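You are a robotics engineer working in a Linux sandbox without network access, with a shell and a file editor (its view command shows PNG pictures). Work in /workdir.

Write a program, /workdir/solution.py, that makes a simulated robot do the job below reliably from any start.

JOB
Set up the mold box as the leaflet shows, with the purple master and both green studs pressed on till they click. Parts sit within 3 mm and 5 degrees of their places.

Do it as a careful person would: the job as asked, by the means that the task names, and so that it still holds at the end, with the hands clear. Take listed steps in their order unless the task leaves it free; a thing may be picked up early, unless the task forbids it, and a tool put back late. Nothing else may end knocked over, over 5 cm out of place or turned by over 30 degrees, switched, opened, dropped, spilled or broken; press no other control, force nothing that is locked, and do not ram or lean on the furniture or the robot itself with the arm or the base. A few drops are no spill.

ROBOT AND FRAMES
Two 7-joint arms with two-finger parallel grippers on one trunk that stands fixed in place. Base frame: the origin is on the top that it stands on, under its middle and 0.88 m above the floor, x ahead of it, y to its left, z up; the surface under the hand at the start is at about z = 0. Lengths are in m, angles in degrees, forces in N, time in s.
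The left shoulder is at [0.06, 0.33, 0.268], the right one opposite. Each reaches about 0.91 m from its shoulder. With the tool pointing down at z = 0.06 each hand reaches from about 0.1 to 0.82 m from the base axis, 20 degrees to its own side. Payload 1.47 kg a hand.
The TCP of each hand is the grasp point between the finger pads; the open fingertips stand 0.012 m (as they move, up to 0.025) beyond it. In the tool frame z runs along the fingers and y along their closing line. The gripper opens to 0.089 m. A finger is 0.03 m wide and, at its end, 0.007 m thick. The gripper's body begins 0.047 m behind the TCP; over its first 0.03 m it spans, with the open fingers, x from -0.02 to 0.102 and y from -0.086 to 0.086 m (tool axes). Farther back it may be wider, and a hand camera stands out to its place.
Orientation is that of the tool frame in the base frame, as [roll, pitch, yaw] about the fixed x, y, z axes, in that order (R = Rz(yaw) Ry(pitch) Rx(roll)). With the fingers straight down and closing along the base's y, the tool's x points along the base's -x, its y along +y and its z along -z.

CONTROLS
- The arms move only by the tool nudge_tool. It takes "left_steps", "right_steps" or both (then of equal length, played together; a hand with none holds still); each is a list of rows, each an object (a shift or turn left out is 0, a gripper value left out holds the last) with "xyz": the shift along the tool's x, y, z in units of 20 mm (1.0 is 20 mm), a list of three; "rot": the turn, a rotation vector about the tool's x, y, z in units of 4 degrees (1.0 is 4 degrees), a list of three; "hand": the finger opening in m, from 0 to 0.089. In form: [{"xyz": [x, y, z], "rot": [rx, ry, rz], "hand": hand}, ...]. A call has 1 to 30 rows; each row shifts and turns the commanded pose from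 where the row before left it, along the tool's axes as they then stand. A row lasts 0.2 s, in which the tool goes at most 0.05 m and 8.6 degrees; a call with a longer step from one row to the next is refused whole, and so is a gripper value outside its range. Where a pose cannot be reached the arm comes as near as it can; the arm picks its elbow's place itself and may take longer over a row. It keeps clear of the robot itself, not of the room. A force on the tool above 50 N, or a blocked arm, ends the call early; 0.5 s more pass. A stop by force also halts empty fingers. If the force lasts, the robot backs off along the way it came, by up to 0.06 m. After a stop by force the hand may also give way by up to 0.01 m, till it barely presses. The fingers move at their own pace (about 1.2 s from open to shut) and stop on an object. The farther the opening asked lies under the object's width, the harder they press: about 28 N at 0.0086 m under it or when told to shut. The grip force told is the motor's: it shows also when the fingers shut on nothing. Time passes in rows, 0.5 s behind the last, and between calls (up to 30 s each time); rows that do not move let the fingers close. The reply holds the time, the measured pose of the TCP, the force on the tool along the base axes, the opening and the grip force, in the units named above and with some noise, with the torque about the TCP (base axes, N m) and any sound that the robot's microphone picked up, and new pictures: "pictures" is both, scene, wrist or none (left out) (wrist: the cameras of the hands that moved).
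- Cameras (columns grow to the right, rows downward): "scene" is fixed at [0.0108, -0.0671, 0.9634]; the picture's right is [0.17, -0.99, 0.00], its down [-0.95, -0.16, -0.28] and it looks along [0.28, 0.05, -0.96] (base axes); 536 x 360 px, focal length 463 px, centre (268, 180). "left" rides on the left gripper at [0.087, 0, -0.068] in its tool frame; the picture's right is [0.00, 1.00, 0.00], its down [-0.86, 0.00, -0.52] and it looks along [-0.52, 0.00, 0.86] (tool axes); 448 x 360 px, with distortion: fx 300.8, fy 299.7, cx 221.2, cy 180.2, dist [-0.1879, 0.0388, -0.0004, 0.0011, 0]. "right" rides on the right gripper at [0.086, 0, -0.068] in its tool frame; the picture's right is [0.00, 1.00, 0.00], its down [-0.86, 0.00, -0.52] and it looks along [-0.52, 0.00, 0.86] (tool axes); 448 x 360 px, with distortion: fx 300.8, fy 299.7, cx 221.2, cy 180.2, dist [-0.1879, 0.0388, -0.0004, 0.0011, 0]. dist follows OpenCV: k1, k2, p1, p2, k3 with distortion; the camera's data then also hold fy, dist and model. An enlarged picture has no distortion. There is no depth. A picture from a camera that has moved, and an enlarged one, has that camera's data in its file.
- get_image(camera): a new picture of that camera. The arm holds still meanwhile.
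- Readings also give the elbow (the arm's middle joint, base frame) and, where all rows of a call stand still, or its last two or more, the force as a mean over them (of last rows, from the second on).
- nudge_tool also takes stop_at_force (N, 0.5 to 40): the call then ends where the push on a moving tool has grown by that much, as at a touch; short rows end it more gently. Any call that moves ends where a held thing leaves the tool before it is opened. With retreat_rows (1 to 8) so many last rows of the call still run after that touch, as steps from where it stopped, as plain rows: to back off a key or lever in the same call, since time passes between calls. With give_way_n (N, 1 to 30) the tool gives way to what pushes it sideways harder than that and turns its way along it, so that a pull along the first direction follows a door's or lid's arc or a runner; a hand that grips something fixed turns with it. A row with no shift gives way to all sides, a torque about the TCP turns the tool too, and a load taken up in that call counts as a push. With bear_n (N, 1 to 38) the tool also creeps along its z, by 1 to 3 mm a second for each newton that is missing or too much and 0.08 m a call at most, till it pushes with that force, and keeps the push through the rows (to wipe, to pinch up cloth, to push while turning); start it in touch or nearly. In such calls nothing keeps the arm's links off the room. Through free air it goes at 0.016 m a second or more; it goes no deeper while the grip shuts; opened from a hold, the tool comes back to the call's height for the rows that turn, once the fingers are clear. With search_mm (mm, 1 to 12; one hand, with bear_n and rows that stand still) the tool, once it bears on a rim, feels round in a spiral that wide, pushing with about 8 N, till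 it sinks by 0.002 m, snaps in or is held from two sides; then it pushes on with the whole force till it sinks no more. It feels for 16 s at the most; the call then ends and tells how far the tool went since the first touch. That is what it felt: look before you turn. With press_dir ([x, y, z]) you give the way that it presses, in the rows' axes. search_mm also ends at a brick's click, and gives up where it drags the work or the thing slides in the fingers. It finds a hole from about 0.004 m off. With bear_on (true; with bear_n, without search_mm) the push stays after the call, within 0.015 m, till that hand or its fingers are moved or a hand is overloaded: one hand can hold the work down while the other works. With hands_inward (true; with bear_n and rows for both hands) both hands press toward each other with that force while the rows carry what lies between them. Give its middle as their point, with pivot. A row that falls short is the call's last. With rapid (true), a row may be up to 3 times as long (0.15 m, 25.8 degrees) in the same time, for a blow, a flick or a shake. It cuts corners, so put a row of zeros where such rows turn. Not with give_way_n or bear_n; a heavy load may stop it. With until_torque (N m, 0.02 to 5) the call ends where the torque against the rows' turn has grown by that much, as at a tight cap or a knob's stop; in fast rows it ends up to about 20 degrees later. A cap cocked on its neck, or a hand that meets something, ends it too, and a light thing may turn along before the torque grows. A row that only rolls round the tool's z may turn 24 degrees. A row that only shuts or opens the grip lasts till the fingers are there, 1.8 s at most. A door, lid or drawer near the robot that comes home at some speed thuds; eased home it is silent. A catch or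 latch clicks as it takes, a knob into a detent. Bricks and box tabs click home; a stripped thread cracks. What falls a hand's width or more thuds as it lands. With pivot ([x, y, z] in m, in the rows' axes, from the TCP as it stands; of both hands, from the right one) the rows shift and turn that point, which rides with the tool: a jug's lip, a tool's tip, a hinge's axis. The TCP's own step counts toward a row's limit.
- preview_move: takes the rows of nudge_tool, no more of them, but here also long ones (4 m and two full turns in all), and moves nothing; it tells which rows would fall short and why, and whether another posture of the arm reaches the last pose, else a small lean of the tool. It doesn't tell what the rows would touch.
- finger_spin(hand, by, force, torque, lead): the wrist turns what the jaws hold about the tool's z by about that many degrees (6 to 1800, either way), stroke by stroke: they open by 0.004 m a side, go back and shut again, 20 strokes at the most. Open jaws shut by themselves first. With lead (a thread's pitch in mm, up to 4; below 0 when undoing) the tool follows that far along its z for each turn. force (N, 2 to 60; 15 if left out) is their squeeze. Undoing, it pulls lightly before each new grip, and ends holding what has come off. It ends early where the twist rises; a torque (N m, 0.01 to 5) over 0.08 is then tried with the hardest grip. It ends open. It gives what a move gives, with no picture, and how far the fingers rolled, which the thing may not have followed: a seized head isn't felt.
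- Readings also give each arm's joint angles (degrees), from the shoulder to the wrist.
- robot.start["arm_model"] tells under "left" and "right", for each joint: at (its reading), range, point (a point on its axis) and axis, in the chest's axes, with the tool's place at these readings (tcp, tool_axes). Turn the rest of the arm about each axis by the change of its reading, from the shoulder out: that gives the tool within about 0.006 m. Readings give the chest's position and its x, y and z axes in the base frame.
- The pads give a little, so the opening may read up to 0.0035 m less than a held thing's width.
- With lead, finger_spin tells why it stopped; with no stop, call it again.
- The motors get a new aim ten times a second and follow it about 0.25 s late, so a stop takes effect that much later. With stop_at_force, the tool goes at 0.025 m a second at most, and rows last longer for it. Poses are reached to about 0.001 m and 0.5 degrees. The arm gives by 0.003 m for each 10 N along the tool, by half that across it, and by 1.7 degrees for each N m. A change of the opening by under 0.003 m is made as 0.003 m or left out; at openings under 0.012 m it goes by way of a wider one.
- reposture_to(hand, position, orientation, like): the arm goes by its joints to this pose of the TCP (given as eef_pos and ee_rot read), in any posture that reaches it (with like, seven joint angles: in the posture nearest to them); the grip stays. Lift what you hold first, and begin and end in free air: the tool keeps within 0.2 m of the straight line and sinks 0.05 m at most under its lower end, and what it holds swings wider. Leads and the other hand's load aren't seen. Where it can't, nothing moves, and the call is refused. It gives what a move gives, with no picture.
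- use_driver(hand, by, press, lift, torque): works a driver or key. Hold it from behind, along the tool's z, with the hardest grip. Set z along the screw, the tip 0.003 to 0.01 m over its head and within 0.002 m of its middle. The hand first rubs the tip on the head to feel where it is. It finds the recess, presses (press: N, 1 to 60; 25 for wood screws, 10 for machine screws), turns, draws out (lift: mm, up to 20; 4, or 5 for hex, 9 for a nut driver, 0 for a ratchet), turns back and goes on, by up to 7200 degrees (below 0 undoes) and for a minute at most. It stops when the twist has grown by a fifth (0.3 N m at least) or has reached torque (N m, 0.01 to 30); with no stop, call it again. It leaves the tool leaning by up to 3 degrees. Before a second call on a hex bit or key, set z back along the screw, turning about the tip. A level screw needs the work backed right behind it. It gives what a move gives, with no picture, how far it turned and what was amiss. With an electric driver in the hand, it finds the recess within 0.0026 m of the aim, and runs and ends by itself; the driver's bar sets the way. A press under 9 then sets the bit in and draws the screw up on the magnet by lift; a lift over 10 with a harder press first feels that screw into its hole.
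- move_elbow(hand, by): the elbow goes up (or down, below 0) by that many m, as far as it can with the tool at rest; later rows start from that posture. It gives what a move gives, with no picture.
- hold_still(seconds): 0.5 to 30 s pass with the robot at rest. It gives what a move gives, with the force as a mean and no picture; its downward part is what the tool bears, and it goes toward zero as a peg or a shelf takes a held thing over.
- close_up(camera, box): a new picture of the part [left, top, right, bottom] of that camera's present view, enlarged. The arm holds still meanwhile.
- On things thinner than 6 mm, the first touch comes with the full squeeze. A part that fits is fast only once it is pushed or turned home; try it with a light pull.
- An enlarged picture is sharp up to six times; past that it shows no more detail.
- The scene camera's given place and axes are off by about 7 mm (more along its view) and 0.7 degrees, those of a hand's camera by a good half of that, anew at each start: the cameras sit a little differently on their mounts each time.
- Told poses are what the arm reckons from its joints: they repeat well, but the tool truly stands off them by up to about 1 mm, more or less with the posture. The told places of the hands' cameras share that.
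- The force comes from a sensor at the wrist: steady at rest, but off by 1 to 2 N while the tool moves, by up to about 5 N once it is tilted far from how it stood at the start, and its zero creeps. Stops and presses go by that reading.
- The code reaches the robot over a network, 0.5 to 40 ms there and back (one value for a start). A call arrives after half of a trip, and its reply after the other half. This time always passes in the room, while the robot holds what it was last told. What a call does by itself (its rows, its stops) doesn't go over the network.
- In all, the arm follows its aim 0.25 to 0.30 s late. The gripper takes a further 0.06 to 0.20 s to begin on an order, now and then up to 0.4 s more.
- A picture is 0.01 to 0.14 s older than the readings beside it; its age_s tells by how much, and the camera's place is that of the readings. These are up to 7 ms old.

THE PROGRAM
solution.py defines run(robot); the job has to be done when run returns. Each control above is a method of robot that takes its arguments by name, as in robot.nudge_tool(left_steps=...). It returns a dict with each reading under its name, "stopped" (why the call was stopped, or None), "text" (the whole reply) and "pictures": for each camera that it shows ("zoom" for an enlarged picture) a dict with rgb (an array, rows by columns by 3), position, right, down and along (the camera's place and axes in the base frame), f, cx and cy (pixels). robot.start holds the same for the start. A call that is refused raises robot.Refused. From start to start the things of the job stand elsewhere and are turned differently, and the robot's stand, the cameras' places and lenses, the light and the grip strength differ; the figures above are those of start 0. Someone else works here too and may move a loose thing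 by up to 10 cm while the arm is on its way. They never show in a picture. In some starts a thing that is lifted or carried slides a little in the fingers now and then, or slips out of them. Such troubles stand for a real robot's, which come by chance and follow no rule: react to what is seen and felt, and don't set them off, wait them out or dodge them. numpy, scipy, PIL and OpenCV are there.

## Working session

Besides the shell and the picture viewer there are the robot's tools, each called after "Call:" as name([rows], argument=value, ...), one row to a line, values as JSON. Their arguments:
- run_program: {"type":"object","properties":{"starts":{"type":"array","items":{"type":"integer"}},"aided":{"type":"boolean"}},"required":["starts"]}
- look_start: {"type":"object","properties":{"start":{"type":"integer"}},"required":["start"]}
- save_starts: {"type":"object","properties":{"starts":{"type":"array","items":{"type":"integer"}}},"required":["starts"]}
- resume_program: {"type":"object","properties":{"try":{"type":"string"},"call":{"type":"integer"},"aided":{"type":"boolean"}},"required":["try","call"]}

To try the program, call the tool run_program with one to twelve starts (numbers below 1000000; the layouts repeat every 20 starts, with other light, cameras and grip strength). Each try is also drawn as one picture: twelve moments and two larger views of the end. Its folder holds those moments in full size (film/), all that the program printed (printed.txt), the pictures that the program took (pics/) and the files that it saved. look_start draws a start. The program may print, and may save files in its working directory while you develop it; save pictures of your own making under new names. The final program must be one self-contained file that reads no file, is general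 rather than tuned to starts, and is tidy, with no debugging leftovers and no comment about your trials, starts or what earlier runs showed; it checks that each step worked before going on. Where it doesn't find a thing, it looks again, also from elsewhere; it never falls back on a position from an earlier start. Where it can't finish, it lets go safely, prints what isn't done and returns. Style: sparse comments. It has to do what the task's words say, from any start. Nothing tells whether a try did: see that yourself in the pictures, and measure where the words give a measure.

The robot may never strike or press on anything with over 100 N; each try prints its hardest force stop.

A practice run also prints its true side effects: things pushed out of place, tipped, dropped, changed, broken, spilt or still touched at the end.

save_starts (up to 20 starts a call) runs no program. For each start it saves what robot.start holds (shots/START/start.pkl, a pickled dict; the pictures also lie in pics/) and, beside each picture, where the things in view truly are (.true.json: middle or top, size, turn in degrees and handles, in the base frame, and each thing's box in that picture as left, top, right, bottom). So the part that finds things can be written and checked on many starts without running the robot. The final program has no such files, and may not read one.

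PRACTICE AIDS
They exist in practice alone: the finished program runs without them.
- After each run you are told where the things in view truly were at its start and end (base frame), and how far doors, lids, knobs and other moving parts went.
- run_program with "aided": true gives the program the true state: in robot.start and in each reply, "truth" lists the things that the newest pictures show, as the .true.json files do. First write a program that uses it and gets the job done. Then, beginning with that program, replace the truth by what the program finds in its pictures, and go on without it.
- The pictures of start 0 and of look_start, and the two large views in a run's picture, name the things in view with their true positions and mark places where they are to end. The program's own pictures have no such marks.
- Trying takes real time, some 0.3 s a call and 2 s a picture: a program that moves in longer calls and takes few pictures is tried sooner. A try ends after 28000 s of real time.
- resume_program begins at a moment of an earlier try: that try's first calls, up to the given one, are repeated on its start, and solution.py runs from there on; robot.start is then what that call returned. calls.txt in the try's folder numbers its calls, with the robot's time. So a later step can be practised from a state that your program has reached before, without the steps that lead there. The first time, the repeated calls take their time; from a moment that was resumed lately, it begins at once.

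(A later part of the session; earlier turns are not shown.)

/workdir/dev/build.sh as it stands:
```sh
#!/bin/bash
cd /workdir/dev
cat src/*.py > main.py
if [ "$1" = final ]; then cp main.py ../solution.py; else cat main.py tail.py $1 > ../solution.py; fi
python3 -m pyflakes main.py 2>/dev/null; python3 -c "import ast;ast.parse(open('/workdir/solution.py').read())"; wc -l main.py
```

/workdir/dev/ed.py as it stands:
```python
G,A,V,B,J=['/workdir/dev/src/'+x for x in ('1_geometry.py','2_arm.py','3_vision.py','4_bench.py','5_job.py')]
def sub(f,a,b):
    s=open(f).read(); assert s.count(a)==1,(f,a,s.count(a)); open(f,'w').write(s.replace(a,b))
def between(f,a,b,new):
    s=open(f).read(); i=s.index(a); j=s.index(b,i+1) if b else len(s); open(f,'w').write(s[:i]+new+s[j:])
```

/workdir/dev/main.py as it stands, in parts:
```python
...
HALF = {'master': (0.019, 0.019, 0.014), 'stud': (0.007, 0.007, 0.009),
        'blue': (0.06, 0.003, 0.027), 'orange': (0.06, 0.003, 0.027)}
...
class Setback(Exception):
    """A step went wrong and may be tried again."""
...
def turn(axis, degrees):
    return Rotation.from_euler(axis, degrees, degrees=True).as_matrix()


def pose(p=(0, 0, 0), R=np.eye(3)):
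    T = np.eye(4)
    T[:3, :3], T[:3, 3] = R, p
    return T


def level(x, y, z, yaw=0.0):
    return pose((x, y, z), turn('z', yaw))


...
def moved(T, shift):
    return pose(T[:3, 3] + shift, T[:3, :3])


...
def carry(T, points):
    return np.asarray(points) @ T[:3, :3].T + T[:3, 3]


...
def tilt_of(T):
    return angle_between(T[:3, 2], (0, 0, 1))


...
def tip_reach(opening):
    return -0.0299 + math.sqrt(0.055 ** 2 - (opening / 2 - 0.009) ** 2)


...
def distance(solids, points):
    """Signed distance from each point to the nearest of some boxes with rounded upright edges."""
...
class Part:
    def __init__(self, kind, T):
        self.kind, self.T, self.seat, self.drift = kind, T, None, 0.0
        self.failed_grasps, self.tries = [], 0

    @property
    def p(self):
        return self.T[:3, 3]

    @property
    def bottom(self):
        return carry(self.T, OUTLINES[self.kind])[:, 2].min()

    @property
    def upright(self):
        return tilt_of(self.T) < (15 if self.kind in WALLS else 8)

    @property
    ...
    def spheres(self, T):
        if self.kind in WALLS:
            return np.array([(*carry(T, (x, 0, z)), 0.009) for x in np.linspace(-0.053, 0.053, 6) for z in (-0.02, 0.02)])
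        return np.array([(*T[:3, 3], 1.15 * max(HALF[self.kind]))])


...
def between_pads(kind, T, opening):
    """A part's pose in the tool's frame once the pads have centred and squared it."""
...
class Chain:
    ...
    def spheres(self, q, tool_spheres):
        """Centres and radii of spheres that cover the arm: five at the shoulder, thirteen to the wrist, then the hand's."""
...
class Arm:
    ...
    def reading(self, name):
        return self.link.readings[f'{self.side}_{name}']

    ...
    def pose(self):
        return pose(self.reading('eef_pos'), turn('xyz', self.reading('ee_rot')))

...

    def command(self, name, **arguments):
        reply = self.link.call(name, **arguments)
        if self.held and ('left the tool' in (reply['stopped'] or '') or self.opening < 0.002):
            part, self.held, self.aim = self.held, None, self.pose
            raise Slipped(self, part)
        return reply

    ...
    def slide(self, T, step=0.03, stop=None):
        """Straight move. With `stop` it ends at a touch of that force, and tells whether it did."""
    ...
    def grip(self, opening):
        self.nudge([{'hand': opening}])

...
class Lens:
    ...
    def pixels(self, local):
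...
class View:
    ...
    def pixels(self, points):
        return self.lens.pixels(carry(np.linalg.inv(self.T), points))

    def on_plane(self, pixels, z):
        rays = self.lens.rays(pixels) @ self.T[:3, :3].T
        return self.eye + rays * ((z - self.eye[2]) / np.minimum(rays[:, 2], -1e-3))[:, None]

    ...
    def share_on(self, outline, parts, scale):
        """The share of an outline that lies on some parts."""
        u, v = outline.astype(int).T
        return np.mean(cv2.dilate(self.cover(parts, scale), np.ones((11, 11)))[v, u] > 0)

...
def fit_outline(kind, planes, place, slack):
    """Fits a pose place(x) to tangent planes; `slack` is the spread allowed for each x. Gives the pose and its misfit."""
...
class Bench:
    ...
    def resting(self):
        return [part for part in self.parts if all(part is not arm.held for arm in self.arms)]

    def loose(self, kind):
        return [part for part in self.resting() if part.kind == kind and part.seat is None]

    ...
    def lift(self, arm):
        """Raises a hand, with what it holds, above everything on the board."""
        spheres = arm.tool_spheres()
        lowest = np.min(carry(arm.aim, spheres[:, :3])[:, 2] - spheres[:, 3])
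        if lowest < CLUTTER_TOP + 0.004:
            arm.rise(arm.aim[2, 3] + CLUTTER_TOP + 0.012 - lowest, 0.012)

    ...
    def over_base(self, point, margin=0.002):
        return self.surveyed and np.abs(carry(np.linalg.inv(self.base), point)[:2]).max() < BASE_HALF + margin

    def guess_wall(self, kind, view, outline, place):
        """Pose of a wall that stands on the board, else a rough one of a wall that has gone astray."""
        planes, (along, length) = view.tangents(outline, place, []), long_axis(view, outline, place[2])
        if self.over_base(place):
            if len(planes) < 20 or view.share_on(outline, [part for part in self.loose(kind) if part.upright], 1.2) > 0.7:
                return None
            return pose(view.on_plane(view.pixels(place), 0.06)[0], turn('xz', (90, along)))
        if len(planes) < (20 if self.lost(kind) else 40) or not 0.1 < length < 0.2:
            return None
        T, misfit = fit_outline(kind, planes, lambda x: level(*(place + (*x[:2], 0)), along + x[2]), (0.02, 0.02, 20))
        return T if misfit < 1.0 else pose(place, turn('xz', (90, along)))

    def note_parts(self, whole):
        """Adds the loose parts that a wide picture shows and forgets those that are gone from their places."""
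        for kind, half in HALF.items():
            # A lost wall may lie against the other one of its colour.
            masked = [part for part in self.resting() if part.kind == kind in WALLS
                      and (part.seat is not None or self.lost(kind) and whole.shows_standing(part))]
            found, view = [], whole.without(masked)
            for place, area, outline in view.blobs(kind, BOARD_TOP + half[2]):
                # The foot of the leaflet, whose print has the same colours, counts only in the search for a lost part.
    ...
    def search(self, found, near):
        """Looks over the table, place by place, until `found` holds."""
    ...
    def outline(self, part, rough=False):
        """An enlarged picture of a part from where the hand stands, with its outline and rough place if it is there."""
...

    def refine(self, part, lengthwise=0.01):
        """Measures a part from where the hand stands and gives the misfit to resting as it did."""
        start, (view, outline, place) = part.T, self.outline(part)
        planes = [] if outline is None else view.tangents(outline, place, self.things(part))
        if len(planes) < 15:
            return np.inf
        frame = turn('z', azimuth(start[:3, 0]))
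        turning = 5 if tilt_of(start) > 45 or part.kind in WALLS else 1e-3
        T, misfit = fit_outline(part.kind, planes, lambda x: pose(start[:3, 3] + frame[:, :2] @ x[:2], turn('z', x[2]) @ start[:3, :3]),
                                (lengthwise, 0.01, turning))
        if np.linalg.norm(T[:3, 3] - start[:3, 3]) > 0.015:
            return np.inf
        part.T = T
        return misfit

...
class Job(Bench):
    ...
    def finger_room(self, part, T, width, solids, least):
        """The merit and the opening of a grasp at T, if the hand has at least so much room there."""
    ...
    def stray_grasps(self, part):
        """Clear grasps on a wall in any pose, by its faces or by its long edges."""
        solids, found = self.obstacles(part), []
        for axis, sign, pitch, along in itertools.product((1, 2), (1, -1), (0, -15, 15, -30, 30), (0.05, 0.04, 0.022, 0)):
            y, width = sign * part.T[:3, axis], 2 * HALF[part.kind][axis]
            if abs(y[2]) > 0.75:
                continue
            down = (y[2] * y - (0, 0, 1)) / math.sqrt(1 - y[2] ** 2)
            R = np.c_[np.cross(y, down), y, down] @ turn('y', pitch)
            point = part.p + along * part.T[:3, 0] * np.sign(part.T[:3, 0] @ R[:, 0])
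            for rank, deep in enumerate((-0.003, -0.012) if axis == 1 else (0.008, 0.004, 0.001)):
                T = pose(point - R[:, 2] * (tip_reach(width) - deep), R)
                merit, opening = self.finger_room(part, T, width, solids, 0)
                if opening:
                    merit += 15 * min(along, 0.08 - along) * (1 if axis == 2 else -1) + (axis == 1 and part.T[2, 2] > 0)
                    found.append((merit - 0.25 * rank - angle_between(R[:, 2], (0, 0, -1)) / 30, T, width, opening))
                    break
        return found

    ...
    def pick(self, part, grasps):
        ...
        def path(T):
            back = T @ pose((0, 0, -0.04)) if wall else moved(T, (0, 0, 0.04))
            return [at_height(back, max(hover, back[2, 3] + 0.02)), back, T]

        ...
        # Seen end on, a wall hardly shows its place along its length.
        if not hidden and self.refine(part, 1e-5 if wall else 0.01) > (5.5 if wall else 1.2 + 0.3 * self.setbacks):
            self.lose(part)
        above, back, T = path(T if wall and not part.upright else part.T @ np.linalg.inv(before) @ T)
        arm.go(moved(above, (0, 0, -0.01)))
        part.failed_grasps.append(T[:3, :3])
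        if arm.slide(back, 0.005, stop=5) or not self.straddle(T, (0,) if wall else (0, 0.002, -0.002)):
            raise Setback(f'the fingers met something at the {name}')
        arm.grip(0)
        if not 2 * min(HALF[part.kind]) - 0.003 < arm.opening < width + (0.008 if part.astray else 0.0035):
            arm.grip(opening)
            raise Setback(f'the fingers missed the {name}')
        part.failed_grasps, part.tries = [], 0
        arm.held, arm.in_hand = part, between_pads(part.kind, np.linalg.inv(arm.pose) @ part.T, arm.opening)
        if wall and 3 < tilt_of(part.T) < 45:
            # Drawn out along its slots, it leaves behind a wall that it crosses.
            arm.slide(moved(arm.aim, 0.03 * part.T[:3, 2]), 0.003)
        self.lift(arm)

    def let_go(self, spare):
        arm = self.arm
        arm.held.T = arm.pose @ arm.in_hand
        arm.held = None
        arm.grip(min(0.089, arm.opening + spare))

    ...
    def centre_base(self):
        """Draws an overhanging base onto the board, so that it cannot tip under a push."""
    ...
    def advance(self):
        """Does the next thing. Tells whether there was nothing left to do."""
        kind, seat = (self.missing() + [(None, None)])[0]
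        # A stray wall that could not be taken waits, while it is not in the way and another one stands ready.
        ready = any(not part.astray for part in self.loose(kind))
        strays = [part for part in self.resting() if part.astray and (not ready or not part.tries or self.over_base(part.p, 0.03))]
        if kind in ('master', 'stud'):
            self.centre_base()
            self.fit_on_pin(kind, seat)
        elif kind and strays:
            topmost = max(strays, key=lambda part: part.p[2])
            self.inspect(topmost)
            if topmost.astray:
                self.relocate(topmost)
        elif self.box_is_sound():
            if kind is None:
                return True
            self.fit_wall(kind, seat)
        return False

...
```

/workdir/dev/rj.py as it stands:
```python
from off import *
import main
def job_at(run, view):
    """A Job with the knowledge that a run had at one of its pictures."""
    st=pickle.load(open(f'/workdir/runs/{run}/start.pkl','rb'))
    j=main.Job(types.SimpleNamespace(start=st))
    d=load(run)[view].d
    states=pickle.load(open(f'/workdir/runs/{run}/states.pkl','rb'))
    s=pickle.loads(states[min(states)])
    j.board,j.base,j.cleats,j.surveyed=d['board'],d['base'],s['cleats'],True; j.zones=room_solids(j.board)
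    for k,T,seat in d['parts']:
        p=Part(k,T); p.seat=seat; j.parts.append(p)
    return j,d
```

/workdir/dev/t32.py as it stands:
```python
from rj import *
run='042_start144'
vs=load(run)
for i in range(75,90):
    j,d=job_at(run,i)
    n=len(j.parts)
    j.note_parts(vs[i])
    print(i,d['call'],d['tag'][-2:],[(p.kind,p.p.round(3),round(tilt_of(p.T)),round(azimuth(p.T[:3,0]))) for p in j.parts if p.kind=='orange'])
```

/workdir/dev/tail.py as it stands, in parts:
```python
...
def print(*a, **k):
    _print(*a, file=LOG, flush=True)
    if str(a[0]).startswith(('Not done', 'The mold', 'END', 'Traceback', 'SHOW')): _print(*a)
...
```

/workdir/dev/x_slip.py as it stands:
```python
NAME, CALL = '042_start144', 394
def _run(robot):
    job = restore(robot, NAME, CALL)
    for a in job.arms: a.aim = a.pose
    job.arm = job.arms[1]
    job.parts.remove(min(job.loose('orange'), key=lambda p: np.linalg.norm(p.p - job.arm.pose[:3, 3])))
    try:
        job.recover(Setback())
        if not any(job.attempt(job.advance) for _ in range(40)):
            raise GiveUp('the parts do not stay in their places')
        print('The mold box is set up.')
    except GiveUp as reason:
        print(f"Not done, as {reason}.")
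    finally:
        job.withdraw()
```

Call:
resume_program(try="042_start144", call=412)

```text
start 144: the program ran to its end; ended at 2772 s after 1450 calls; force stops 1, the hardest at 77 N; side effects: none; picture: runs/043_start144/film.png
truly, at the start (base frame, m): grooved base middle [0.145, -0.1, 0.022], turned -9.0 degrees; blue wall middle [0.215, 0.245, 0.036], turned 0.0 degrees; orange wall middle [0.249, -0.205, 0.036], turned 0.0 degrees; blue wall middle [0.215, 0.185, 0.036], turned 0.0 degrees; orange wall middle [0.249, -0.265, 0.036], turned 0.0 degrees; paperweight master middle [0.126, 0.047, 0.02], turned 34.0 degrees; locating stud middle [0.26, -0.173, 0.016], turned 124.0 degrees; locating stud middle [0.329, -0.148, 0.016], turned 125.0 degrees; mold box leaflet middle [0.486, -0.079, 0.133], turned -90.0 degrees; ultraviolet lamp start button middle [0.318, -0.485, 0.1], slid to -0.0 (shut 0.0, open 0.003); ultraviolet lamp plug middle [0.622, -0.52, 0.24], turned -90.0 degrees; ultraviolet lamp middle [0.368, -0.42, 0.048], turned -90.0 degrees; mold making board middle [0.235, -0.01, 0.01], turned -90.0 degrees; ultraviolet lamp tray middle [0.325, -0.42, 0.019], slid to 0.0 (shut 0.0, open 0.13); paint shaker rubber cup middle [0.403, 0.23, 0.082], slid to -0.0 (shut 0.0, open 0.004); ultraviolet lamp cord middle [0.575, -0.497, 0.061]
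truly, at the end (base frame, m): grooved base middle [0.209, -0.007, 0.022], turned -7.0 degrees; blue wall middle [0.203, -0.047, 0.048], turned -7.0 degrees; orange wall middle [0.281, -0.248, 0.003], turned 6.0 degrees; blue wall middle [0.213, 0.033, 0.048], turned -6.0 degrees; orange wall middle [0.235, -0.271, 0.009], turned 29.0 degrees; paperweight master middle [0.209, -0.007, 0.041], turned 41.0 degrees; locating stud middle [0.18, -0.029, 0.036], turned 82.0 degrees; locating stud middle [0.237, 0.016, 0.036], turned -71.0 degrees; ink bottle middle [0.518, -0.35, 0.578], turned -110.0 degrees; ink bottle middle [0.519, -0.304, 0.578], turned -58.0 degrees; ink bottle middle [0.515, -0.397, 0.578], turned -108.0 degrees; ink bottle middle [0.517, -0.252, 0.578], turned -100.0 degrees; ink bottle middle [0.517, -0.445, 0.578], turned -112.0 degrees; ink bottle middle [0.516, -0.493, 0.578], turned -91.0 degrees; resin stirrer head middle [0.347, 0.451, 0.298], slid to 0.001 (shut 0.0, open 0.11)
truly, parts that move: ultraviolet lamp start button slides from 0 (shut) to 3 (open) mm: -0 at the start, -0 to -0 on the way, -0 at the end; ultraviolet lamp tray slides from 0 (shut) to 130 (open) mm: 0 at the start, 0 to 0 on the way, 0 at the end; paint shaker rubber cup slides from 0 (shut) to 4 (open) mm: -0 at the start, -0 to -0 on the way, -0 at the end; resin bench first stack first drawer slides from 0 (shut) to 380 (open) mm: 0 at the start, 0 to 0 on the way, 0 at the end; resin stirrer power switch turns from 0 (shut) to 40 (open) degrees: -0 at the start, -0 to -0 on the way, -0 at the end; resin stirrer paddle turns from 0 (shut) to 360 (open) degrees: 0 at the start, 0 to 0 on the way, 0 at the end; resin stirrer head slides from 0 (shut) to 110 (open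) mm: 1 at the start, 1 to 1 on the way, 1 at the end
Not done, as too many setbacks.
END calls 1844 views 401 cpu 153
```

```bash
cd /workdir/dev; cut -c1-200 ../runs/043_start144/log.txt | uniq -c | head -70; head -30 ../runs/043_start144/moves.txt | cut -c1-200
```

```text
      1 STEP #398 advance ['orange'] t=619 cpu=1
      1   refine 0.15 n48 blue [ 0.1968 -0.0598  0.0479] tilt 0 az -13 | no truth
      1   seated True drift -0.7 [3] blue [ 0.1968 -0.0599  0.0479] tilt 0 az -12 | no truth
      1   refine 0.33 n48 blue [ 0.1805 -0.1382  0.0479] tilt 0 az -12 | no truth
      1   seated True drift 0.3 [3] blue [ 0.1805 -0.1383  0.0479] tilt 0 az -12 | no truth
      1   refine inf n19 orange [ 0.2555 -0.2283  0.036 ] tilt 0 az -166 | no truth
      1   inspect 0.35 right orange [ 0.2597 -0.2416  0.0259] tilt 119 az 180 | no truth
      1 Setback: the orange wall does not stand on the board
      1   inspect 1.51 right orange [ 0.2654 -0.2479  0.0325] tilt 109 az -174 | no truth
      1   refine 3.19 n24 orange [ 0.2648 -0.2419  0.0325] tilt 109 az 178 | no truth
      1   picked #428 right head -175 w 0.0189 in_hand [-0.0495  0.      0.0142] q [  33.  -36.    5.  160.   -6.   78. -148.]
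      1       #429 reposture_to ['heard: thud', 'stopped (right hand): the force on the tool passed its limit at 77 N (the readings are from after the stop); the commanded pose is now the measured one']
      1 Setback: the right arm did not get there: stopped (right hand): the force on the tool passed its limit at 77 N (the readings are from after the stop); the commanded pose is now the measured one
      1       #432 touch 5 at [-0.6 -0.3 29.3]
      1   let go #432 [0.2078 0.0207 0.0756] part [0.2574 0.016  0.0624] head -180 q [  48.   12.   23.  129.  -13.   60. -100.]
      1 Setback: the orange wall is not where it was
      1 Setback: that was no orange wall
      1   inspect 0.36 left orange [ 0.2805 -0.2477  0.0063] tilt 90 az -175 | no truth
      1 Setback: out of reach
      1   refine inf n48 blue [0.2124 0.0328 0.0483] tilt 0 az -7 | no truth
      1   seated False drift -0.7 [3] blue [0.2124 0.0328 0.0483] tilt 0 az -7 | no truth
      1   refine 0.77 n48 blue [ 0.206  -0.0356  0.0483] tilt 0 az -7 | no truth
      1   seated False drift 1.0 [3] blue [ 0.2046 -0.0469  0.0483] tilt 0 az -7 | no truth
      1   refine 1.20 n48 blue [0.2163 0.0433 0.0481] tilt 0 az -15 | no truth
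      1   seated False drift 1.5 [3] blue [0.215  0.0323 0.0481] tilt 0 az -7 | no truth
      1   refine 0.70 n48 blue [ 0.2063 -0.035   0.0481] tilt 0 az -6 | no truth
      1   seated False drift 0.6 [3] blue [ 0.2049 -0.047   0.0481] tilt 0 az -7 | no truth
      2 One blue wall does not sit right.
      1 STEP #482 advance ['blue'] t=735 cpu=10
      1 Setback: that was no blue wall
      1   inspect 0.50 right blue [0.2161 0.0438 0.0468] tilt 25 az -7 | no truth
      1   refine 1.84 n28 blue [0.216  0.0431 0.0468] tilt 25 az -6 | no truth
      1   picked #550 right head 173 w 0.006 in_hand [0.0001 0.     0.0287] q [ 61.  17.  11. 107.  -8.  81. -98.]
      1       #555 touch 2.5 at [-0.4  0.1 28.6]
      1   let go #555 [0.2179 0.1211 0.0633] part [0.2177 0.1211 0.0346] head -180 q [  58.   17.   13.  126.   -6.   38. -105.]
      1 STEP #557 advance ['blue'] t=852 cpu=17
      1   inspect 0.74 right blue [ 0.2058 -0.0403  0.0462] tilt 13 az -6 | no truth
      1   refine 1.63 n48 blue [ 0.2059 -0.0392  0.0462] tilt 13 az -6 | no truth
      1   picked #572 right head -6 w 0.006 in_hand [ 0.0003 -0.      0.0355] q [ 60. -10.   7. 137.  -3.  66.  74.]
      1       #576 touch 2.5 at [-0.1 -0.3 30. ]
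      1   let go #576 [ 0.2584 -0.1393  0.0715] part [ 0.2581 -0.1394  0.036 ] head -0 q [ 51. -20.  -9. 166.  -4.  35.  46.]
      1 STEP #578 advance ['blue'] t=883 cpu=19
      1   refine 0.13 n48 blue [0.2171 0.1194 0.036 ] tilt 0 az -0 | no truth
      1   refine 0.29 n48 blue [0.2171 0.1198 0.036 ] tilt 0 az 0 | no truth
      1   picked #593 left head 0 w 0.006 in_hand [-0.0003  0.      0.0283] q [  3. -56.  48. 159.  40.  71.  19.]
      1       #594 reposture_to ['heard: thud', 'stopped (left hand): the held thing left the tool; the commanded pose is now the measured one']
      1 Setback: the blue wall slipped out of the fingers
      1   refine 0.04 n48 blue [0.2111 0.0779 0.036 ] tilt 0 az 176 | no truth
      1   refine 0.08 n48 blue [0.2111 0.0772 0.036 ] tilt 0 az 177 | no truth
      1   picked #612 left head 176 w 0.006 in_hand [-0.0004 -0.      0.0282] q [  25.  -36.   34.  156.   23.   58. -143.]
      1   base True [ 0.2101 -0.0069  0.0276] -96.6 0.04 [3] no truth
      1   HELD blue not in view 0.006
      1       #619 touch 3 at [0.2 0.3 6.3]
      1       #622 touch 7 at [0.2 0.  8.8]
      1       #624 touch 7 at [0.  1.1 8.7]
      1       #626 touch 7 at [ 0.1 -0.6  9.1]
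      1       #628 touch 7 at [0.3 0.  8.6]
      1       #630 touch 7 at [ 0.  -0.2  8.7]
      1       #632 touch 7 at [ 0.  -0.1  8.6]
      1       #634 touch 7 at [1.2 2.4 8.7]
      1       #636 touch 7 at [-0.9 -2.2  8.7]
      1       #638 touch 7 at [-0.3  0.3  8.6]
      1       #640 touch 7 at [-0.1  0.   8.7]
      1       #642 touch 7 at [0.4 0.1 8.7]
      1       #644 touch 7 at [-0.4 -0.2  8.5]
      1 Setback: the blue wall did not go into its groove
      1       #649 touch 2.5 at [ 0.2 -0.3 33.6]
      1   let go #649 [0.2578 0.1207 0.0678] part [0.2582 0.1207 0.0396] head 180 q [  17.  -20.   34.  164.   20.   34. -148.]
      1   refine 0.05 n48 blue [0.2588 0.1206 0.036 ] tilt 0 az 180 | no truth
      1   refine 0.35 n48 blue [0.2588 0.12   0.036 ] tilt 0 az -180 | no truth
395 reposture_to right [0.2377, -0.1818, 0.2631] [180.0, -1.9, 90.1] [36.4, -52.5, 1.4, 151.9, 2.7, 79.4, -53.3] [0.0, -0.1, -0.2] 0.0495 [35.0, -53.0, 2.0, 152.0, 3.0, 79.0, -54.0] None
397 reposture_to right [0.2398, -0.0994, 0.2617] [-179.9, -24.1, 179.8] [44.1, -21.2, -4.0, 131.8, 14.0, 88.1, -142.0] [0.3, -0.4, 0.0] 0.0495 [44.0, -21.0, -4.0, 132.0, 14.0, 88.0, -142.0] None
399 reposture_to right [0.2073, -0.0987, 0.2417] [-170.8, 7.7, 62.4] [44.9, -32.1, 5.3, 142.6, 10.2, 79.1, -15.4] [0.1, -0.3, -0.1] 0.0495 [45.0, -32.0, 5.0, 143.0, 10.0, 79.0, -15.0] None
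400 reposture_to right [0.1914, -0.105, 0.2174] [-179.9, -4.1, -57.5] [43.8, -43.1, 16.2, 153.2, 7.5, 70.4, 110.4] [0.0, -0.3, 0.0] 0.0495 [46.0, -43.0, 14.0, 153.0, 6.0, 70.0, 111.0] None
404 reposture_to right [0.2552, -0.2289, 0.1647] [-180.0, 0.1, -76.1] [27.9, -52.0, -0.6, 167.6, -0.4, 64.4, 103.8] [0.1, -0.2, 0.0] 0.0495 [28.0, -52.0, -1.0, 167.0, -1.0, 64.0, 104.0] None
406 reposture_to right [0.2553, -0.229, 0.196] [-180.0, 0.0, -75.0] [26.3, -53.6, 1.0, 163.1, 0.8, 70.5, 101.6] [0.0, -0.4, 0.1] 0.0495 [28.0, -53.0, -1.0, 163.0, -1.0, 70.0, 103.0] None
408 reposture_to right [0.3108, -0.2661, 0.1863] [-179.7, 20.1, -30.1] [17.5, -26.5, -12.2, 147.7, 7.2, 74.3, 34.6] [0.1, -0.2, 0.0] 0.0495 [18.0, -26.0, -13.0, 148.0, 7.0, 74.0, 35.0] None
410 reposture_to right [0.294, -0.1815, 0.2251] [-158.1, 0.2, 74.4] [26.3, -23.5, -4.3, 139.4, 11.6, 81.8, -55.1] [0.2, -0.2, 0.1] 0.0495 [26.0, -24.0, -4.0, 140.0, 12.0, 82.0, -55.0] None
411 reposture_to right [0.2399, -0.0996, 0.2612] [-180.0, -23.9, -179.7] [35.7, -21.2, 3.4, 131.8, 15.8, 88.6, -144.7] [0.2, -0.2, 0.0] 0.0495 [35.0, -21.0, 4.0, 132.0, 16.0, 89.0, -145.0] None
413 reposture_to right [0.2522, -0.1717, 0.2285] [-168.4, -3.2, 97.2] [26.2, -37.6, 5.0, 148.3, 10.7, 78.9, -70.5] [0.2, -0.3, 0.0] 0.0495 [26.0, -38.0, 5.0, 148.0, 11.0, 79.0, -71.0] None
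414 reposture_to right [0.2595, -0.242, 0.1853] [179.9, -0.1, 15.0] [16.2, -54.3, 7.1, 165.0, 6.1, 69.1, 3.2] [-0.2, -0.2, -0.4] 0.0495 [16.0, -54.0, 7.0, 165.0, 6.0, 69.0, 3.0] None
416 reposture_to right [0.2559, -0.2488, 0.1859] [-179.9, 0.0, -105.0] [14.1, -56.2, 7.6, 165.6, 6.6, 70.5, 121.1] [-0.2, -0.4, -0.2] 0.0495 [14.0, -56.0, 7.0, 165.0, 6.0, 70.0, 121.0] None
418 reposture_to right [0.2437, -0.2433, 0.1758] [173.3, 4.7, -7.8] [20.7, -48.4, 6.9, 162.7, 2.2, 73.0, 31.8] [0.2, -0.5, 0.0] 0.0495 [20.0, -48.0, 8.0, 163.0, 3.0, 73.0, 31.0] None
419 reposture_to right [0.2347, -0.2385, 0.1672] [-170.4, 13.1, 91.1] [26.7, -40.6, 6.9, 159.8, -1.8, 75.5, -57.9] [0.1, -0.5, 0.3] 0.0495 [26.0, -40.0, 7.0, 160.0, -2.0, 75.0, -58.0] None
420 reposture_to right [0.227, -0.2347, 0.159] [-160.4, -14.0, -174.5] [33.0, -32.9, 6.7, 157.1, -5.8, 77.9, -147.7] [0.1, -0.4, 0.4] 0.0495 [32.0, -33.0, 7.0, 157.0, -6.0, 78.0, -148.0] None
422 nudge_tool right [0.227, -0.2347, 0.1589] [-160.4, -14.1, -174.4] [33.0, -32.9, 6.7, 157.1, -5.8, 77.9, -147.8] [0.0, -0.4, 0.4] 0.0717 (1, None) None
424 nudge_tool right [0.2272, -0.2343, 0.1495] [-160.3, -14.1, -174.5] [33.0, -31.8, 6.7, 158.0, -5.9, 75.9, -147.4] [0.3, -0.2, 0.4] 0.0717 (1, None) None
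425 nudge_tool right [0.2276, -0.2337, 0.0918] [-160.4, -14.1, -174.4] [32.6, -23.3, 7.1, 162.9, -7.0, 62.7, -145.0] [0.3, -0.5, 0.3] 0.0717 (12, 5) None
426 nudge_tool right [0.2204, -0.2477, 0.0558] [-160.4, -14.1, -174.5] [31.4, -19.2, 6.6, 167.4, -9.1, 54.0, -144.0] [0.2, -0.4, 0.6] 0.0717 (9, 5) None
427 nudge_tool right [0.221, -0.249, 0.0602] [-161.0, -13.9, -175.7] [31.1, -20.7, 5.8, 167.6, -8.5, 54.9, -144.3] [1.5, -12.5, 16.2] 0.0231 (1, None) None
428 nudge_tool right [0.2193, -0.2476, 0.1526] [-161.0, -14.2, -175.2] [33.2, -36.0, 4.8, 160.1, -6.3, 77.7, -148.1] [1.1, 2.3, -11.1] 0.0189 (9, None) None
429 reposture_to right [0.2475, -0.1949, 0.1603] [-156.0, -9.3, -178.7] [38.1, -23.1, 7.8, 150.1, -8.5, 76.1, -135.0] [0.3, -0.1, 1.7] 0.0168 [44.0, -15.0, 11.0, 143.0, -7.0, 73.0, -126.0] stopped (ri
430 reposture_to right [0.2078, 0.0218, 0.1306] [-160.2, 0.3, -179.9] [47.5, 5.7, 23.9, 125.9, -9.4, 68.0, -103.4] [0.1, -0.2, 0.6] 0.0168 [51.0, 6.0, 21.0, 126.0, -9.0, 68.0, -104.0] None
432 nudge_tool right [0.2078, 0.0207, 0.0756] [-160.1, 0.2, -179.9] [47.7, 12.1, 23.4, 128.8, -13.0, 59.7, -100.1] [-0.2, -0.7, 1.5] 0.0168 (17, 5) stopped in row 13 (right hand): the force on the too
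433 nudge_tool right [0.2083, 0.0191, 0.0768] [-160.2, 0.3, 180.0] [47.6, 11.6, 23.4, 129.1, -12.9, 59.7, -100.2] [-0.2, -4.8, 5.1] 0.0321 (1, None) None
434 nudge_tool right [0.2084, 0.0214, 0.1207] [-160.2, 0.2, -179.9] [46.9, 6.7, 24.4, 126.6, -10.0, 66.4, -102.9] [0.2, -0.5, 0.1] 0.0327 (4, None) None
435 reposture_to right [0.24, -0.0998, 0.2614] [179.8, -23.9, 179.9] [33.6, -21.4, 5.1, 131.9, 16.5, 88.7, -145.1] [0.6, -0.2, 0.2] 0.0327 [35.0, -21.0, 4.0, 132.0, 16.0, 89.0, -145.0] None
437 reposture_to right [0.2575, 0.0159, 0.1808] [-179.9, 0.0, -164.9] [40.1, -10.9, 19.5, 136.1, 4.4, 54.3, -138.3] [0.1, -0.4, -0.1] 0.0327 [38.0, -11.0, 21.0, 136.0, 5.0, 54.0, -139.0] None
440 reposture_to right [0.4065, -0.1133, 0.4687] [169.3, 17.3, 172.1] [21.6, -25.6, 8.5, 108.2, 1.8, 77.0, -143.9] [0.1, -0.3, -0.3] 0.0327 [20.0, -25.0, 10.0, 108.0, 2.0, 77.0, -144.0] None
441 reposture_to right [0.2904, -0.3293, 0.698] [157.3, 33.8, 143.1] [1.1, -39.8, -0.1, 79.9, -0.7, 100.0, -149.4] [0.0, -0.1, 0.0] 0.0327 [0.0, -40.0, 0.0, 80.0, 0.0, 100.0, -150.0] None
```

View /workdir/runs/043_start144/film.png

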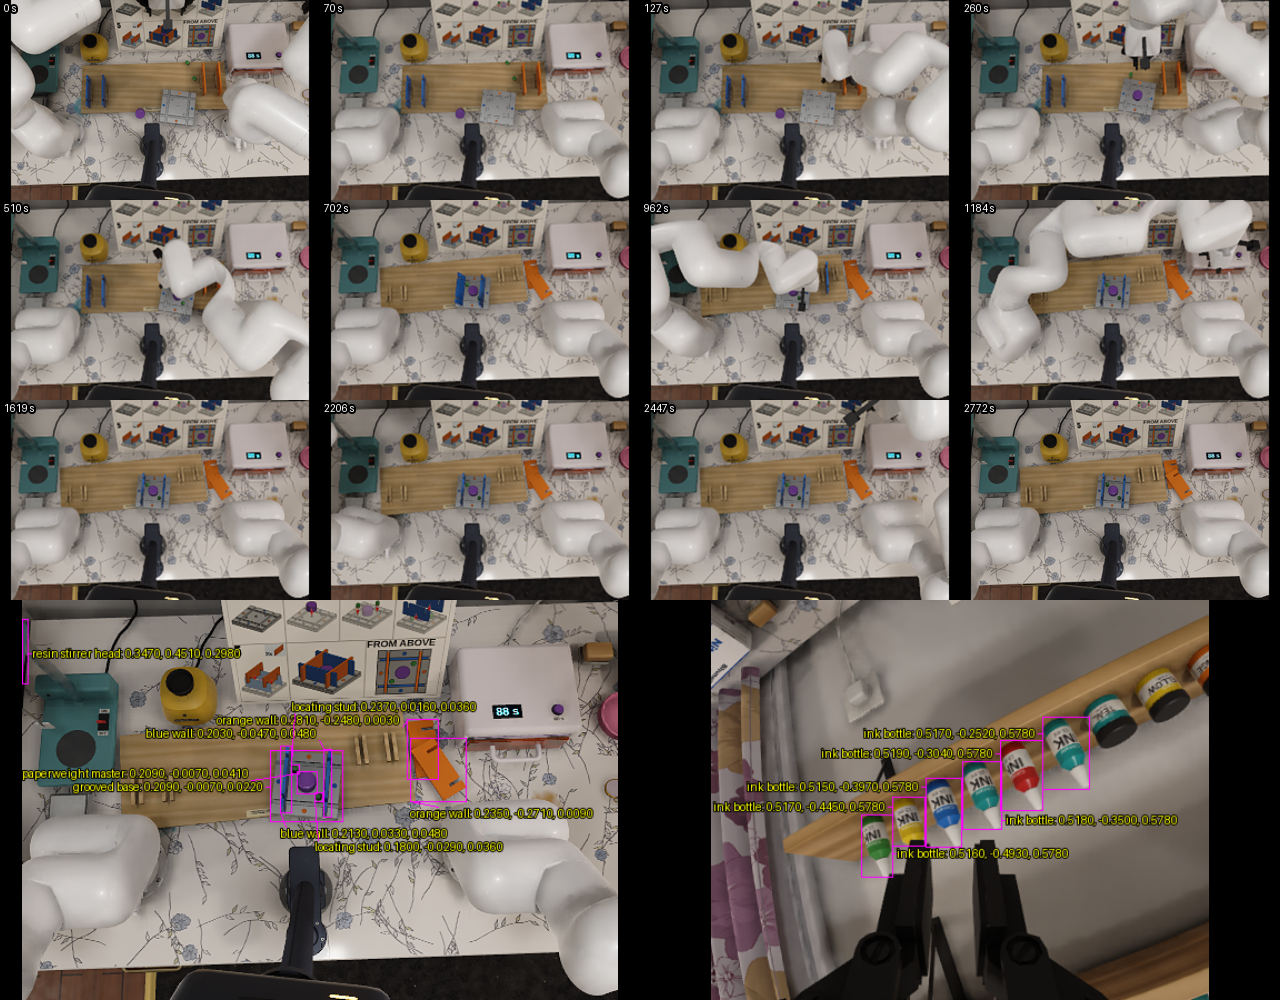

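```bash
cd /workdir/dev; cat > t33.py <<'EOF'
import glob,re,numpy as np,os
rows=[]
for d in sorted(glob.glob('/workdir/runs/0[2-4]*')):
    if not os.path.exists(d+'/moves.txt') or not os.path.exists(d+'/log.txt'): continue
    mv={}
    for l in open(d+'/moves.txt'):
        m=re.match(r'(\d+) (\w+) (\w+) (\[.*?\]) (\[.*?\]) (\[.*?\]) (\[.*?\]) (\S+) ',l)
        if m: mv[int(m[1])]=(m[2],eval(m[4]),np.array(eval(m[7])),float(m[8]))
    prev=''
    for l in open(d+'/log.txt'):
        if 'refine' in l or 'inspect' in l: prev=l
        m=re.search(r'picked #(\d+)',l)
        if m:
            n=int(m[1]); k=re.search(r'(master|stud|blue|orange) \[',prev); t=re.search(r'tilt (\d+)',prev)
            if n not in mv: continue
            g=next((i for i in range(n,n-5,-1) if i in mv and i-1 in mv and mv[i-1][3]-mv[i][3]>0.004 and abs(mv[i][1][2]-mv[i-1][1][2])<0.007),None)
            if g is None: continue
            rows.append((os.path.basename(d),n,k[1],int(t[1]),mv[g-1][3],mv[g][3],mv[n][3],mv[g-1][2],mv[g][2],mv[n][2]))
print(len(rows))
F=np.array([np.linalg.norm(r[9]) for r in rows]); print('after lift |F| pct',np.percentile(F,[50,90,99,100]))
for r in rows:
    if np.linalg.norm(r[9])>2.6: print('LOAD',r)
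for r in rows:
    if r[2] in('blue','orange') and not (0.0055<r[5]<0.0068 or 0.052<r[5]<0.0555): print('OPEN',r)
for k in ('stud','master'):
    print(k,np.percentile([r[5] for r in rows if r[2]==k],[0,1,50,99,100]))
print(sum(r[2] in('blue','orange') and r[5]>0.05 for r in rows), sum(r[2] in('blue','orange') and r[5]<0.01 and r[3]>2 for r in rows))
G=np.array([np.linalg.norm(r[8]-r[7]) for r in rows]); print('grip dF',np.percentile(G,[50,90,99,100]))
EOF
python3 t33.py | cut -c1-220
```

```text
915
after lift |F| pct [ 0.53851648  0.98994949  1.50145879 11.38902981]
LOAD ('043_start144', 428, 'orange', 109, 0.0717, 0.0231, 0.0189, array([ 0.2, -0.4,  0.6]), array([  1.5, -12.5,  16.2]), array([  1.1,   2.3, -11.1]))
OPEN ('026_start20', 312, 'orange', 10, 0.0244, 0.0081, 0.0059, array([-0.3, -0.6,  0. ]), array([-1.3, -0.8,  3.9]), array([-0.3, -0.7, -0.5]))
OPEN ('027_start20', 297, 'orange', 10, 0.0241, 0.0081, 0.0059, array([-0.1, -0.7,  0.1]), array([-0.9, -0.1,  2.8]), array([-0.2, -0.8, -0.5]))
OPEN ('042_start144', 574, 'orange', 57, 0.0717, 0.0252, 0.012, array([0.1, 0.1, 1. ]), array([-3.8, -2.5, 13.6]), array([-0.2, -0.1,  0. ]))
OPEN ('043_start144', 428, 'orange', 109, 0.0717, 0.0231, 0.0189, array([ 0.2, -0.4,  0.6]), array([  1.5, -12.5,  16.2]), array([  1.1,   2.3, -11.1]))
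stud [0.0134   0.0135   0.0137   0.020212 0.0205  ]
master [0.0371   0.037106 0.0377   0.040376 0.0406  ]
11 11
grip dF [ 0.2236068   0.66332496  4.11514242 19.78534811]
```

```bash
cd /workdir/dev; cat > e.py <<'EOF'
from ed import *
sub(A,"""    def command(self, name, **arguments):""","""    @property
    def force(self):
        return np.array(self.reading('force'))

    def command(self, name, **arguments):""")
between(J,"""        arm.grip(0)
        if not 2 * min(HALF""","    def let_go(","""        unloaded = arm.force
        arm.grip(0)
        if not (width if width > 0.05 else 2 * min(HALF[part.kind])) - 0.003 < arm.opening < width + 0.0035:
            arm.grip(opening)
            raise Setback(f'the fingers missed the {name}')
        arm.held, arm.in_hand = part, between_pads(part.kind, np.linalg.inv(arm.pose) @ part.T, arm.opening)
        # Drawn out along its slots, a wall leaves behind one that it crosses.
        start, out = arm.aim, 0.03 * part.T[:3, 2] if wall and 3 < tilt_of(part.T) < 45 else (0, 0, 0.012)
        arm.slide(moved(start, out), 0.004)
        if np.linalg.norm(arm.force - unloaded) > 6:
            arm.slide(start, 0.004)
            self.let_go(opening - arm.opening)
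            raise Setback(f'the {name} is stuck')
        part.failed_grasps, part.tries = [], 0
        self.lift(arm)

""")
sub(J,"""                merit, opening = self.finger_room(part, T, width, solids, 0)
                if opening:
""","""                merit, opening = self.finger_room(part, T, width, solids, 0)
                jaws = np.linspace((0, -width / 2, 0), (0, width / 2, 0), 15) + (0, 0, tip_reach(width) - 0.015)
                if opening and distance(solids, carry(T, jaws)).min() > 0:
""")
between(J,"        # A stray wall that could not be taken waits","        if kind in ('master', 'stud'):\n            self.centre_base()","""        # A stray wall waits, while it is not in the way and another one stands ready.
        ready = min((part.tries for part in self.loose(kind) if not part.astray), default=np.inf)
        strays = [part for part in self.resting() if part.astray and (
            part.tries + 1 < ready or any(self.over_base(sphere[:3], 0.015) for sphere in part.spheres(part.T)))]
""")
between(B,"""        if self.over_base(place):
            if len(planes) < 20""","    def note_parts(","""        if len(planes) < 20:
            return None
        if self.over_base(place):
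            if view.share_on(outline, [part for part in self.loose(kind) if part.upright], 1.2) > 0.7:
                return None
        elif not 0.1 < length < 0.2:
            return None
        elif len(planes) >= 40:
            T, misfit = fit_outline(kind, planes, lambda x: level(*(place + (*x[:2], 0)), along + x[2]), (0.02, 0.02, 20))
            if misfit < 1.0:
                return T
        return pose(view.on_plane(view.pixels(place), 0.06 if self.over_base(place) else 0.02)[0], turn('xz', (90, along)))

""")
sub(B,"""        start, (view, outline, place) = part.T, self.outline(part)
""","""        if self.crowded(part):
            return 0.0
        start, (view, outline, place) = part.T, self.outline(part)
""")
sub(B,"""    def refine(self, part, lengthwise=0.01):""","""    def crowded(self, part):
        \"\"\"Whether a fallen wall spoils the outline of a standing one, whose last measure then has to do.\"\"\"
        return part.seat is None and not part.astray and part.tries < 2 and any(
            other.astray and np.linalg.norm(other.p - part.p) < 0.08 for other in self.loose(part.kind))

    def refine(self, part, lengthwise=0.01):""")
EOF
python3 e.py; ./build.sh x_slip.py; sed -n '/def guess_wall/,/def note_base/p' main.py; python3 t32.py | head -8
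```

```text
1773 main.py
    def guess_wall(self, kind, view, outline, place):
        """Pose of a wall that stands on the board, else a rough one of a wall that has gone astray."""
        planes, (along, length) = view.tangents(outline, place, []), long_axis(view, outline, place[2])
        if len(planes) < 20:
            return None
        if self.over_base(place):
            if view.share_on(outline, [part for part in self.loose(kind) if part.upright], 1.2) > 0.7:
                return None
        elif not 0.1 < length < 0.2:
            return None
        elif len(planes) >= 40:
            T, misfit = fit_outline(kind, planes, lambda x: level(*(place + (*x[:2], 0)), along + x[2]), (0.02, 0.02, 20))
            if misfit < 1.0:
                return T
        return pose(view.on_plane(view.pixels(place), 0.06 if self.over_base(place) else 0.02)[0], turn('xz', (90, along)))

    def note_parts(self, whole):
        """Adds the loose parts that a wide picture shows and forgets those that are gone from their places."""
        for kind, half in HALF.items():
            # A lost wall may lie against the other one of its colour.
            masked = [part for part in self.resting() if part.kind == kind in WALLS
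                      and (part.seat is not None or self.lost(kind) and whole.shows_standing(part))]
            found, view = [], whole.without(masked)
            for place, area, outline in view.blobs(kind, BOARD_TOP + half[2]):
                # The foot of the leaflet, whose print has the same colours, counts only in the search for a lost part.
                if not self.in_front(place, 0.035 * self.lost(kind)):
                    continue
                if view.share_on(outline, self.seated(kind), 1.2) > 0.7:
                    continue
                if kind in WALLS:
                    found.append(self.guess_wall(kind, view, outline, place) if area > 4e-4 else None)
                elif 0.3 < area / (4 * half[0] * half[2]) < 3:
                    higher = view.on_plane(view.pixels(place), place[2] + BASE_HEIGHT)[0]
                    found.append(pose(higher if self.over_base(higher) else place))
            found = [Part(kind, T) for T in found if T is not None]
            for part in [part for part in self.resting() if part.kind == kind and part not in masked]:
                near = [new for new in found if np.linalg.norm(new.p[:2] - part.p[:2]) < (0.06 if part.astray and new.astray else 0.02)]
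                if near:
                    new = min(near, key=lambda new: np.linalg.norm(new.p - part.p))
                    found.remove(new)
                    if part.astray and not new.astray:
                        part.T = new.T
                elif part.seat is None and view.lacks(part, self.things(part)):
                    self.parts.remove(part)
            for new in found:
                if (new.upright and not self.over_base(new.p)) or self.lost(kind):
                    self.parts.append(new)

    def note_base(self, view, near=None):
75 414 ['scan', 'overview'] [('orange', array([ 0.251, -0.264,  0.036]), 0, -180), ('orange', array([ 0.265, -0.237,  0.02 ]), 90, -4)]
76 417 ['scan', 'overview'] [('orange', array([ 0.251, -0.264,  0.036]), 0, -180), ('orange', array([ 0.261, -0.238,  0.02 ]), 90, 180)]
77 419 ['scan', 'overview'] [('orange', array([ 0.251, -0.264,  0.036]), 0, -180), ('orange', array([ 0.261, -0.236,  0.02 ]), 90, -5)]
78 422 ['scan', 'overview'] [('orange', array([ 0.251, -0.264,  0.036]), 0, -180)]
79 425 ['scan', 'overview'] [('orange', array([ 0.251, -0.264,  0.036]), 0, -180)]
80 428 ['scan', 'overview'] [('orange', array([ 0.251, -0.264,  0.036]), 0, -180), ('orange', array([ 0.249, -0.244,  0.02 ]), 90, 8)]
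81 430 ['scan', 'overview'] [('orange', array([ 0.251, -0.264,  0.036]), 0, -180)]
82 435 ['scan', 'overview'] [('orange', array([ 0.251, -0.264,  0.036]), 0, -180)]
```

```bash
cd /workdir/dev; cat > e.py <<'EOF'
from ed import *
between(B,"""        if len(planes) < 20:
            return None
        if self.over_base(place):""","    def note_parts(","""        on_base, whole = self.over_base(place), 0.1 < length < 0.2
        if whole and not on_base and len(planes) >= 40:
            T, misfit = fit_outline(kind, planes, lambda x: level(*(place + (*x[:2], 0)), along + x[2]), (0.02, 0.02, 20))
            if misfit < 1.0:
                return T
        known = view.share_on(outline, [part for part in self.loose(kind) if part.upright], 1.2) > 0.7
        if known or len(planes) < 20 or not (whole or on_base):
            return None
        return pose(view.on_plane(view.pixels(place), 0.06 if on_base else 0.02)[0], turn('xz', (90, along)))

""")
EOF
python3 e.py; ./build.sh x_slip.py; python3 t32.py | head -8
```

```text
1770 main.py
75 414 ['scan', 'overview'] [('orange', array([ 0.251, -0.264,  0.036]), 0, -180), ('orange', array([ 0.265, -0.237,  0.02 ]), 90, -4)]
76 417 ['scan', 'overview'] [('orange', array([ 0.251, -0.264,  0.036]), 0, -180), ('orange', array([ 0.261, -0.238,  0.02 ]), 90, 180)]
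77 419 ['scan', 'overview'] [('orange', array([ 0.251, -0.264,  0.036]), 0, -180), ('orange', array([ 0.261, -0.236,  0.02 ]), 90, -5)]
78 422 ['scan', 'overview'] [('orange', array([ 0.251, -0.264,  0.036]), 0, -180)]
79 425 ['scan', 'overview'] [('orange', array([ 0.251, -0.264,  0.036]), 0, -180)]
80 428 ['scan', 'overview'] [('orange', array([ 0.251, -0.264,  0.036]), 0, -180), ('orange', array([ 0.249, -0.244,  0.02 ]), 90, 8)]
81 430 ['scan', 'overview'] [('orange', array([ 0.251, -0.264,  0.036]), 0, -180)]
82 435 ['scan', 'overview'] [('orange', array([ 0.251, -0.264,  0.036]), 0, -180)]
```

Call:
resume_program(try="042_start144", call=412)

```text
start 144: the program ran to its end; ended at 3934 s after 2160 calls; force stops 0; side effects: none; picture: runs/044_start144/film.png
truly, at the start (base frame, m): grooved base middle [0.145, -0.1, 0.022], turned -9.0 degrees; blue wall middle [0.215, 0.245, 0.036], turned 0.0 degrees; orange wall middle [0.249, -0.205, 0.036], turned 0.0 degrees; blue wall middle [0.215, 0.185, 0.036], turned 0.0 degrees; orange wall middle [0.249, -0.265, 0.036], turned 0.0 degrees; paperweight master middle [0.126, 0.047, 0.02], turned 34.0 degrees; locating stud middle [0.26, -0.173, 0.016], turned 124.0 degrees; locating stud middle [0.329, -0.148, 0.016], turned 125.0 degrees; mold box leaflet middle [0.486, -0.079, 0.133], turned -90.0 degrees; ultraviolet lamp start button middle [0.318, -0.485, 0.1], slid to -0.0 (shut 0.0, open 0.003); ultraviolet lamp plug middle [0.622, -0.52, 0.24], turned -90.0 degrees; ultraviolet lamp middle [0.368, -0.42, 0.048], turned -90.0 degrees; mold making board middle [0.235, -0.01, 0.01], turned -90.0 degrees; ultraviolet lamp tray middle [0.325, -0.42, 0.019], slid to 0.0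 (shut 0.0, open 0.13); paint shaker rubber cup middle [0.403, 0.23, 0.082], slid to -0.0 (shut 0.0, open 0.004); ultraviolet lamp cord middle [0.575, -0.497, 0.061]
truly, at the end (base frame, m): grooved base middle [0.184, -0.093, 0.022], turned -12.0 degrees; blue wall middle [0.192, -0.053, 0.048], turned -12.0 degrees; orange wall middle [0.26, -0.241, 0.036], turned 1.0 degrees; blue wall middle [0.176, -0.132, 0.048], turned -12.0 degrees; orange wall middle [0.25, -0.254, 0.036], turned 1.0 degrees; paperweight master middle [0.184, -0.093, 0.041], turned 36.0 degrees; locating stud middle [0.154, -0.113, 0.036], turned 77.0 degrees; locating stud middle [0.214, -0.073, 0.036], turned -77.0 degrees; ink bottle middle [0.518, -0.35, 0.578], turned -110.0 degrees; ink bottle middle [0.519, -0.304, 0.578], turned -58.0 degrees; ink bottle middle [0.515, -0.397, 0.578], turned -108.0 degrees; ink bottle middle [0.517, -0.252, 0.578], turned -100.0 degrees; ink bottle middle [0.517, -0.445, 0.578], turned -112.0 degrees; ink bottle middle [0.516, -0.493, 0.578], turned -91.0 degrees; resin stirrer head middle [0.346, 0.45, 0.299], slid to 0.0 (shut 0.0, open 0.11)
truly, parts that move: ultraviolet lamp start button slides from 0 (shut) to 3 (open) mm: -0 at the start, -0 to -0 on the way, -0 at the end; ultraviolet lamp tray slides from 0 (shut) to 130 (open) mm: 0 at the start, 0 to 0 on the way, 0 at the end; paint shaker rubber cup slides from 0 (shut) to 4 (open) mm: -0 at the start, -0 to -0 on the way, -0 at the end; resin stirrer head slides from 0 (shut) to 110 (open) mm: 0 at the start, 0 to 0 on the way, 0 at the end; resin stirrer paddle turns from 0 (shut) to 360 (open) degrees: 0 at the start, 0 to 0 on the way, 0 at the end; resin stirrer power switch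 turns from 0 (shut) to 40 (open) degrees: -0 at the start, -0 to -0 on the way, -0 at the end
Not done, as too many setbacks.
END calls 2554 views 603 cpu 188
```

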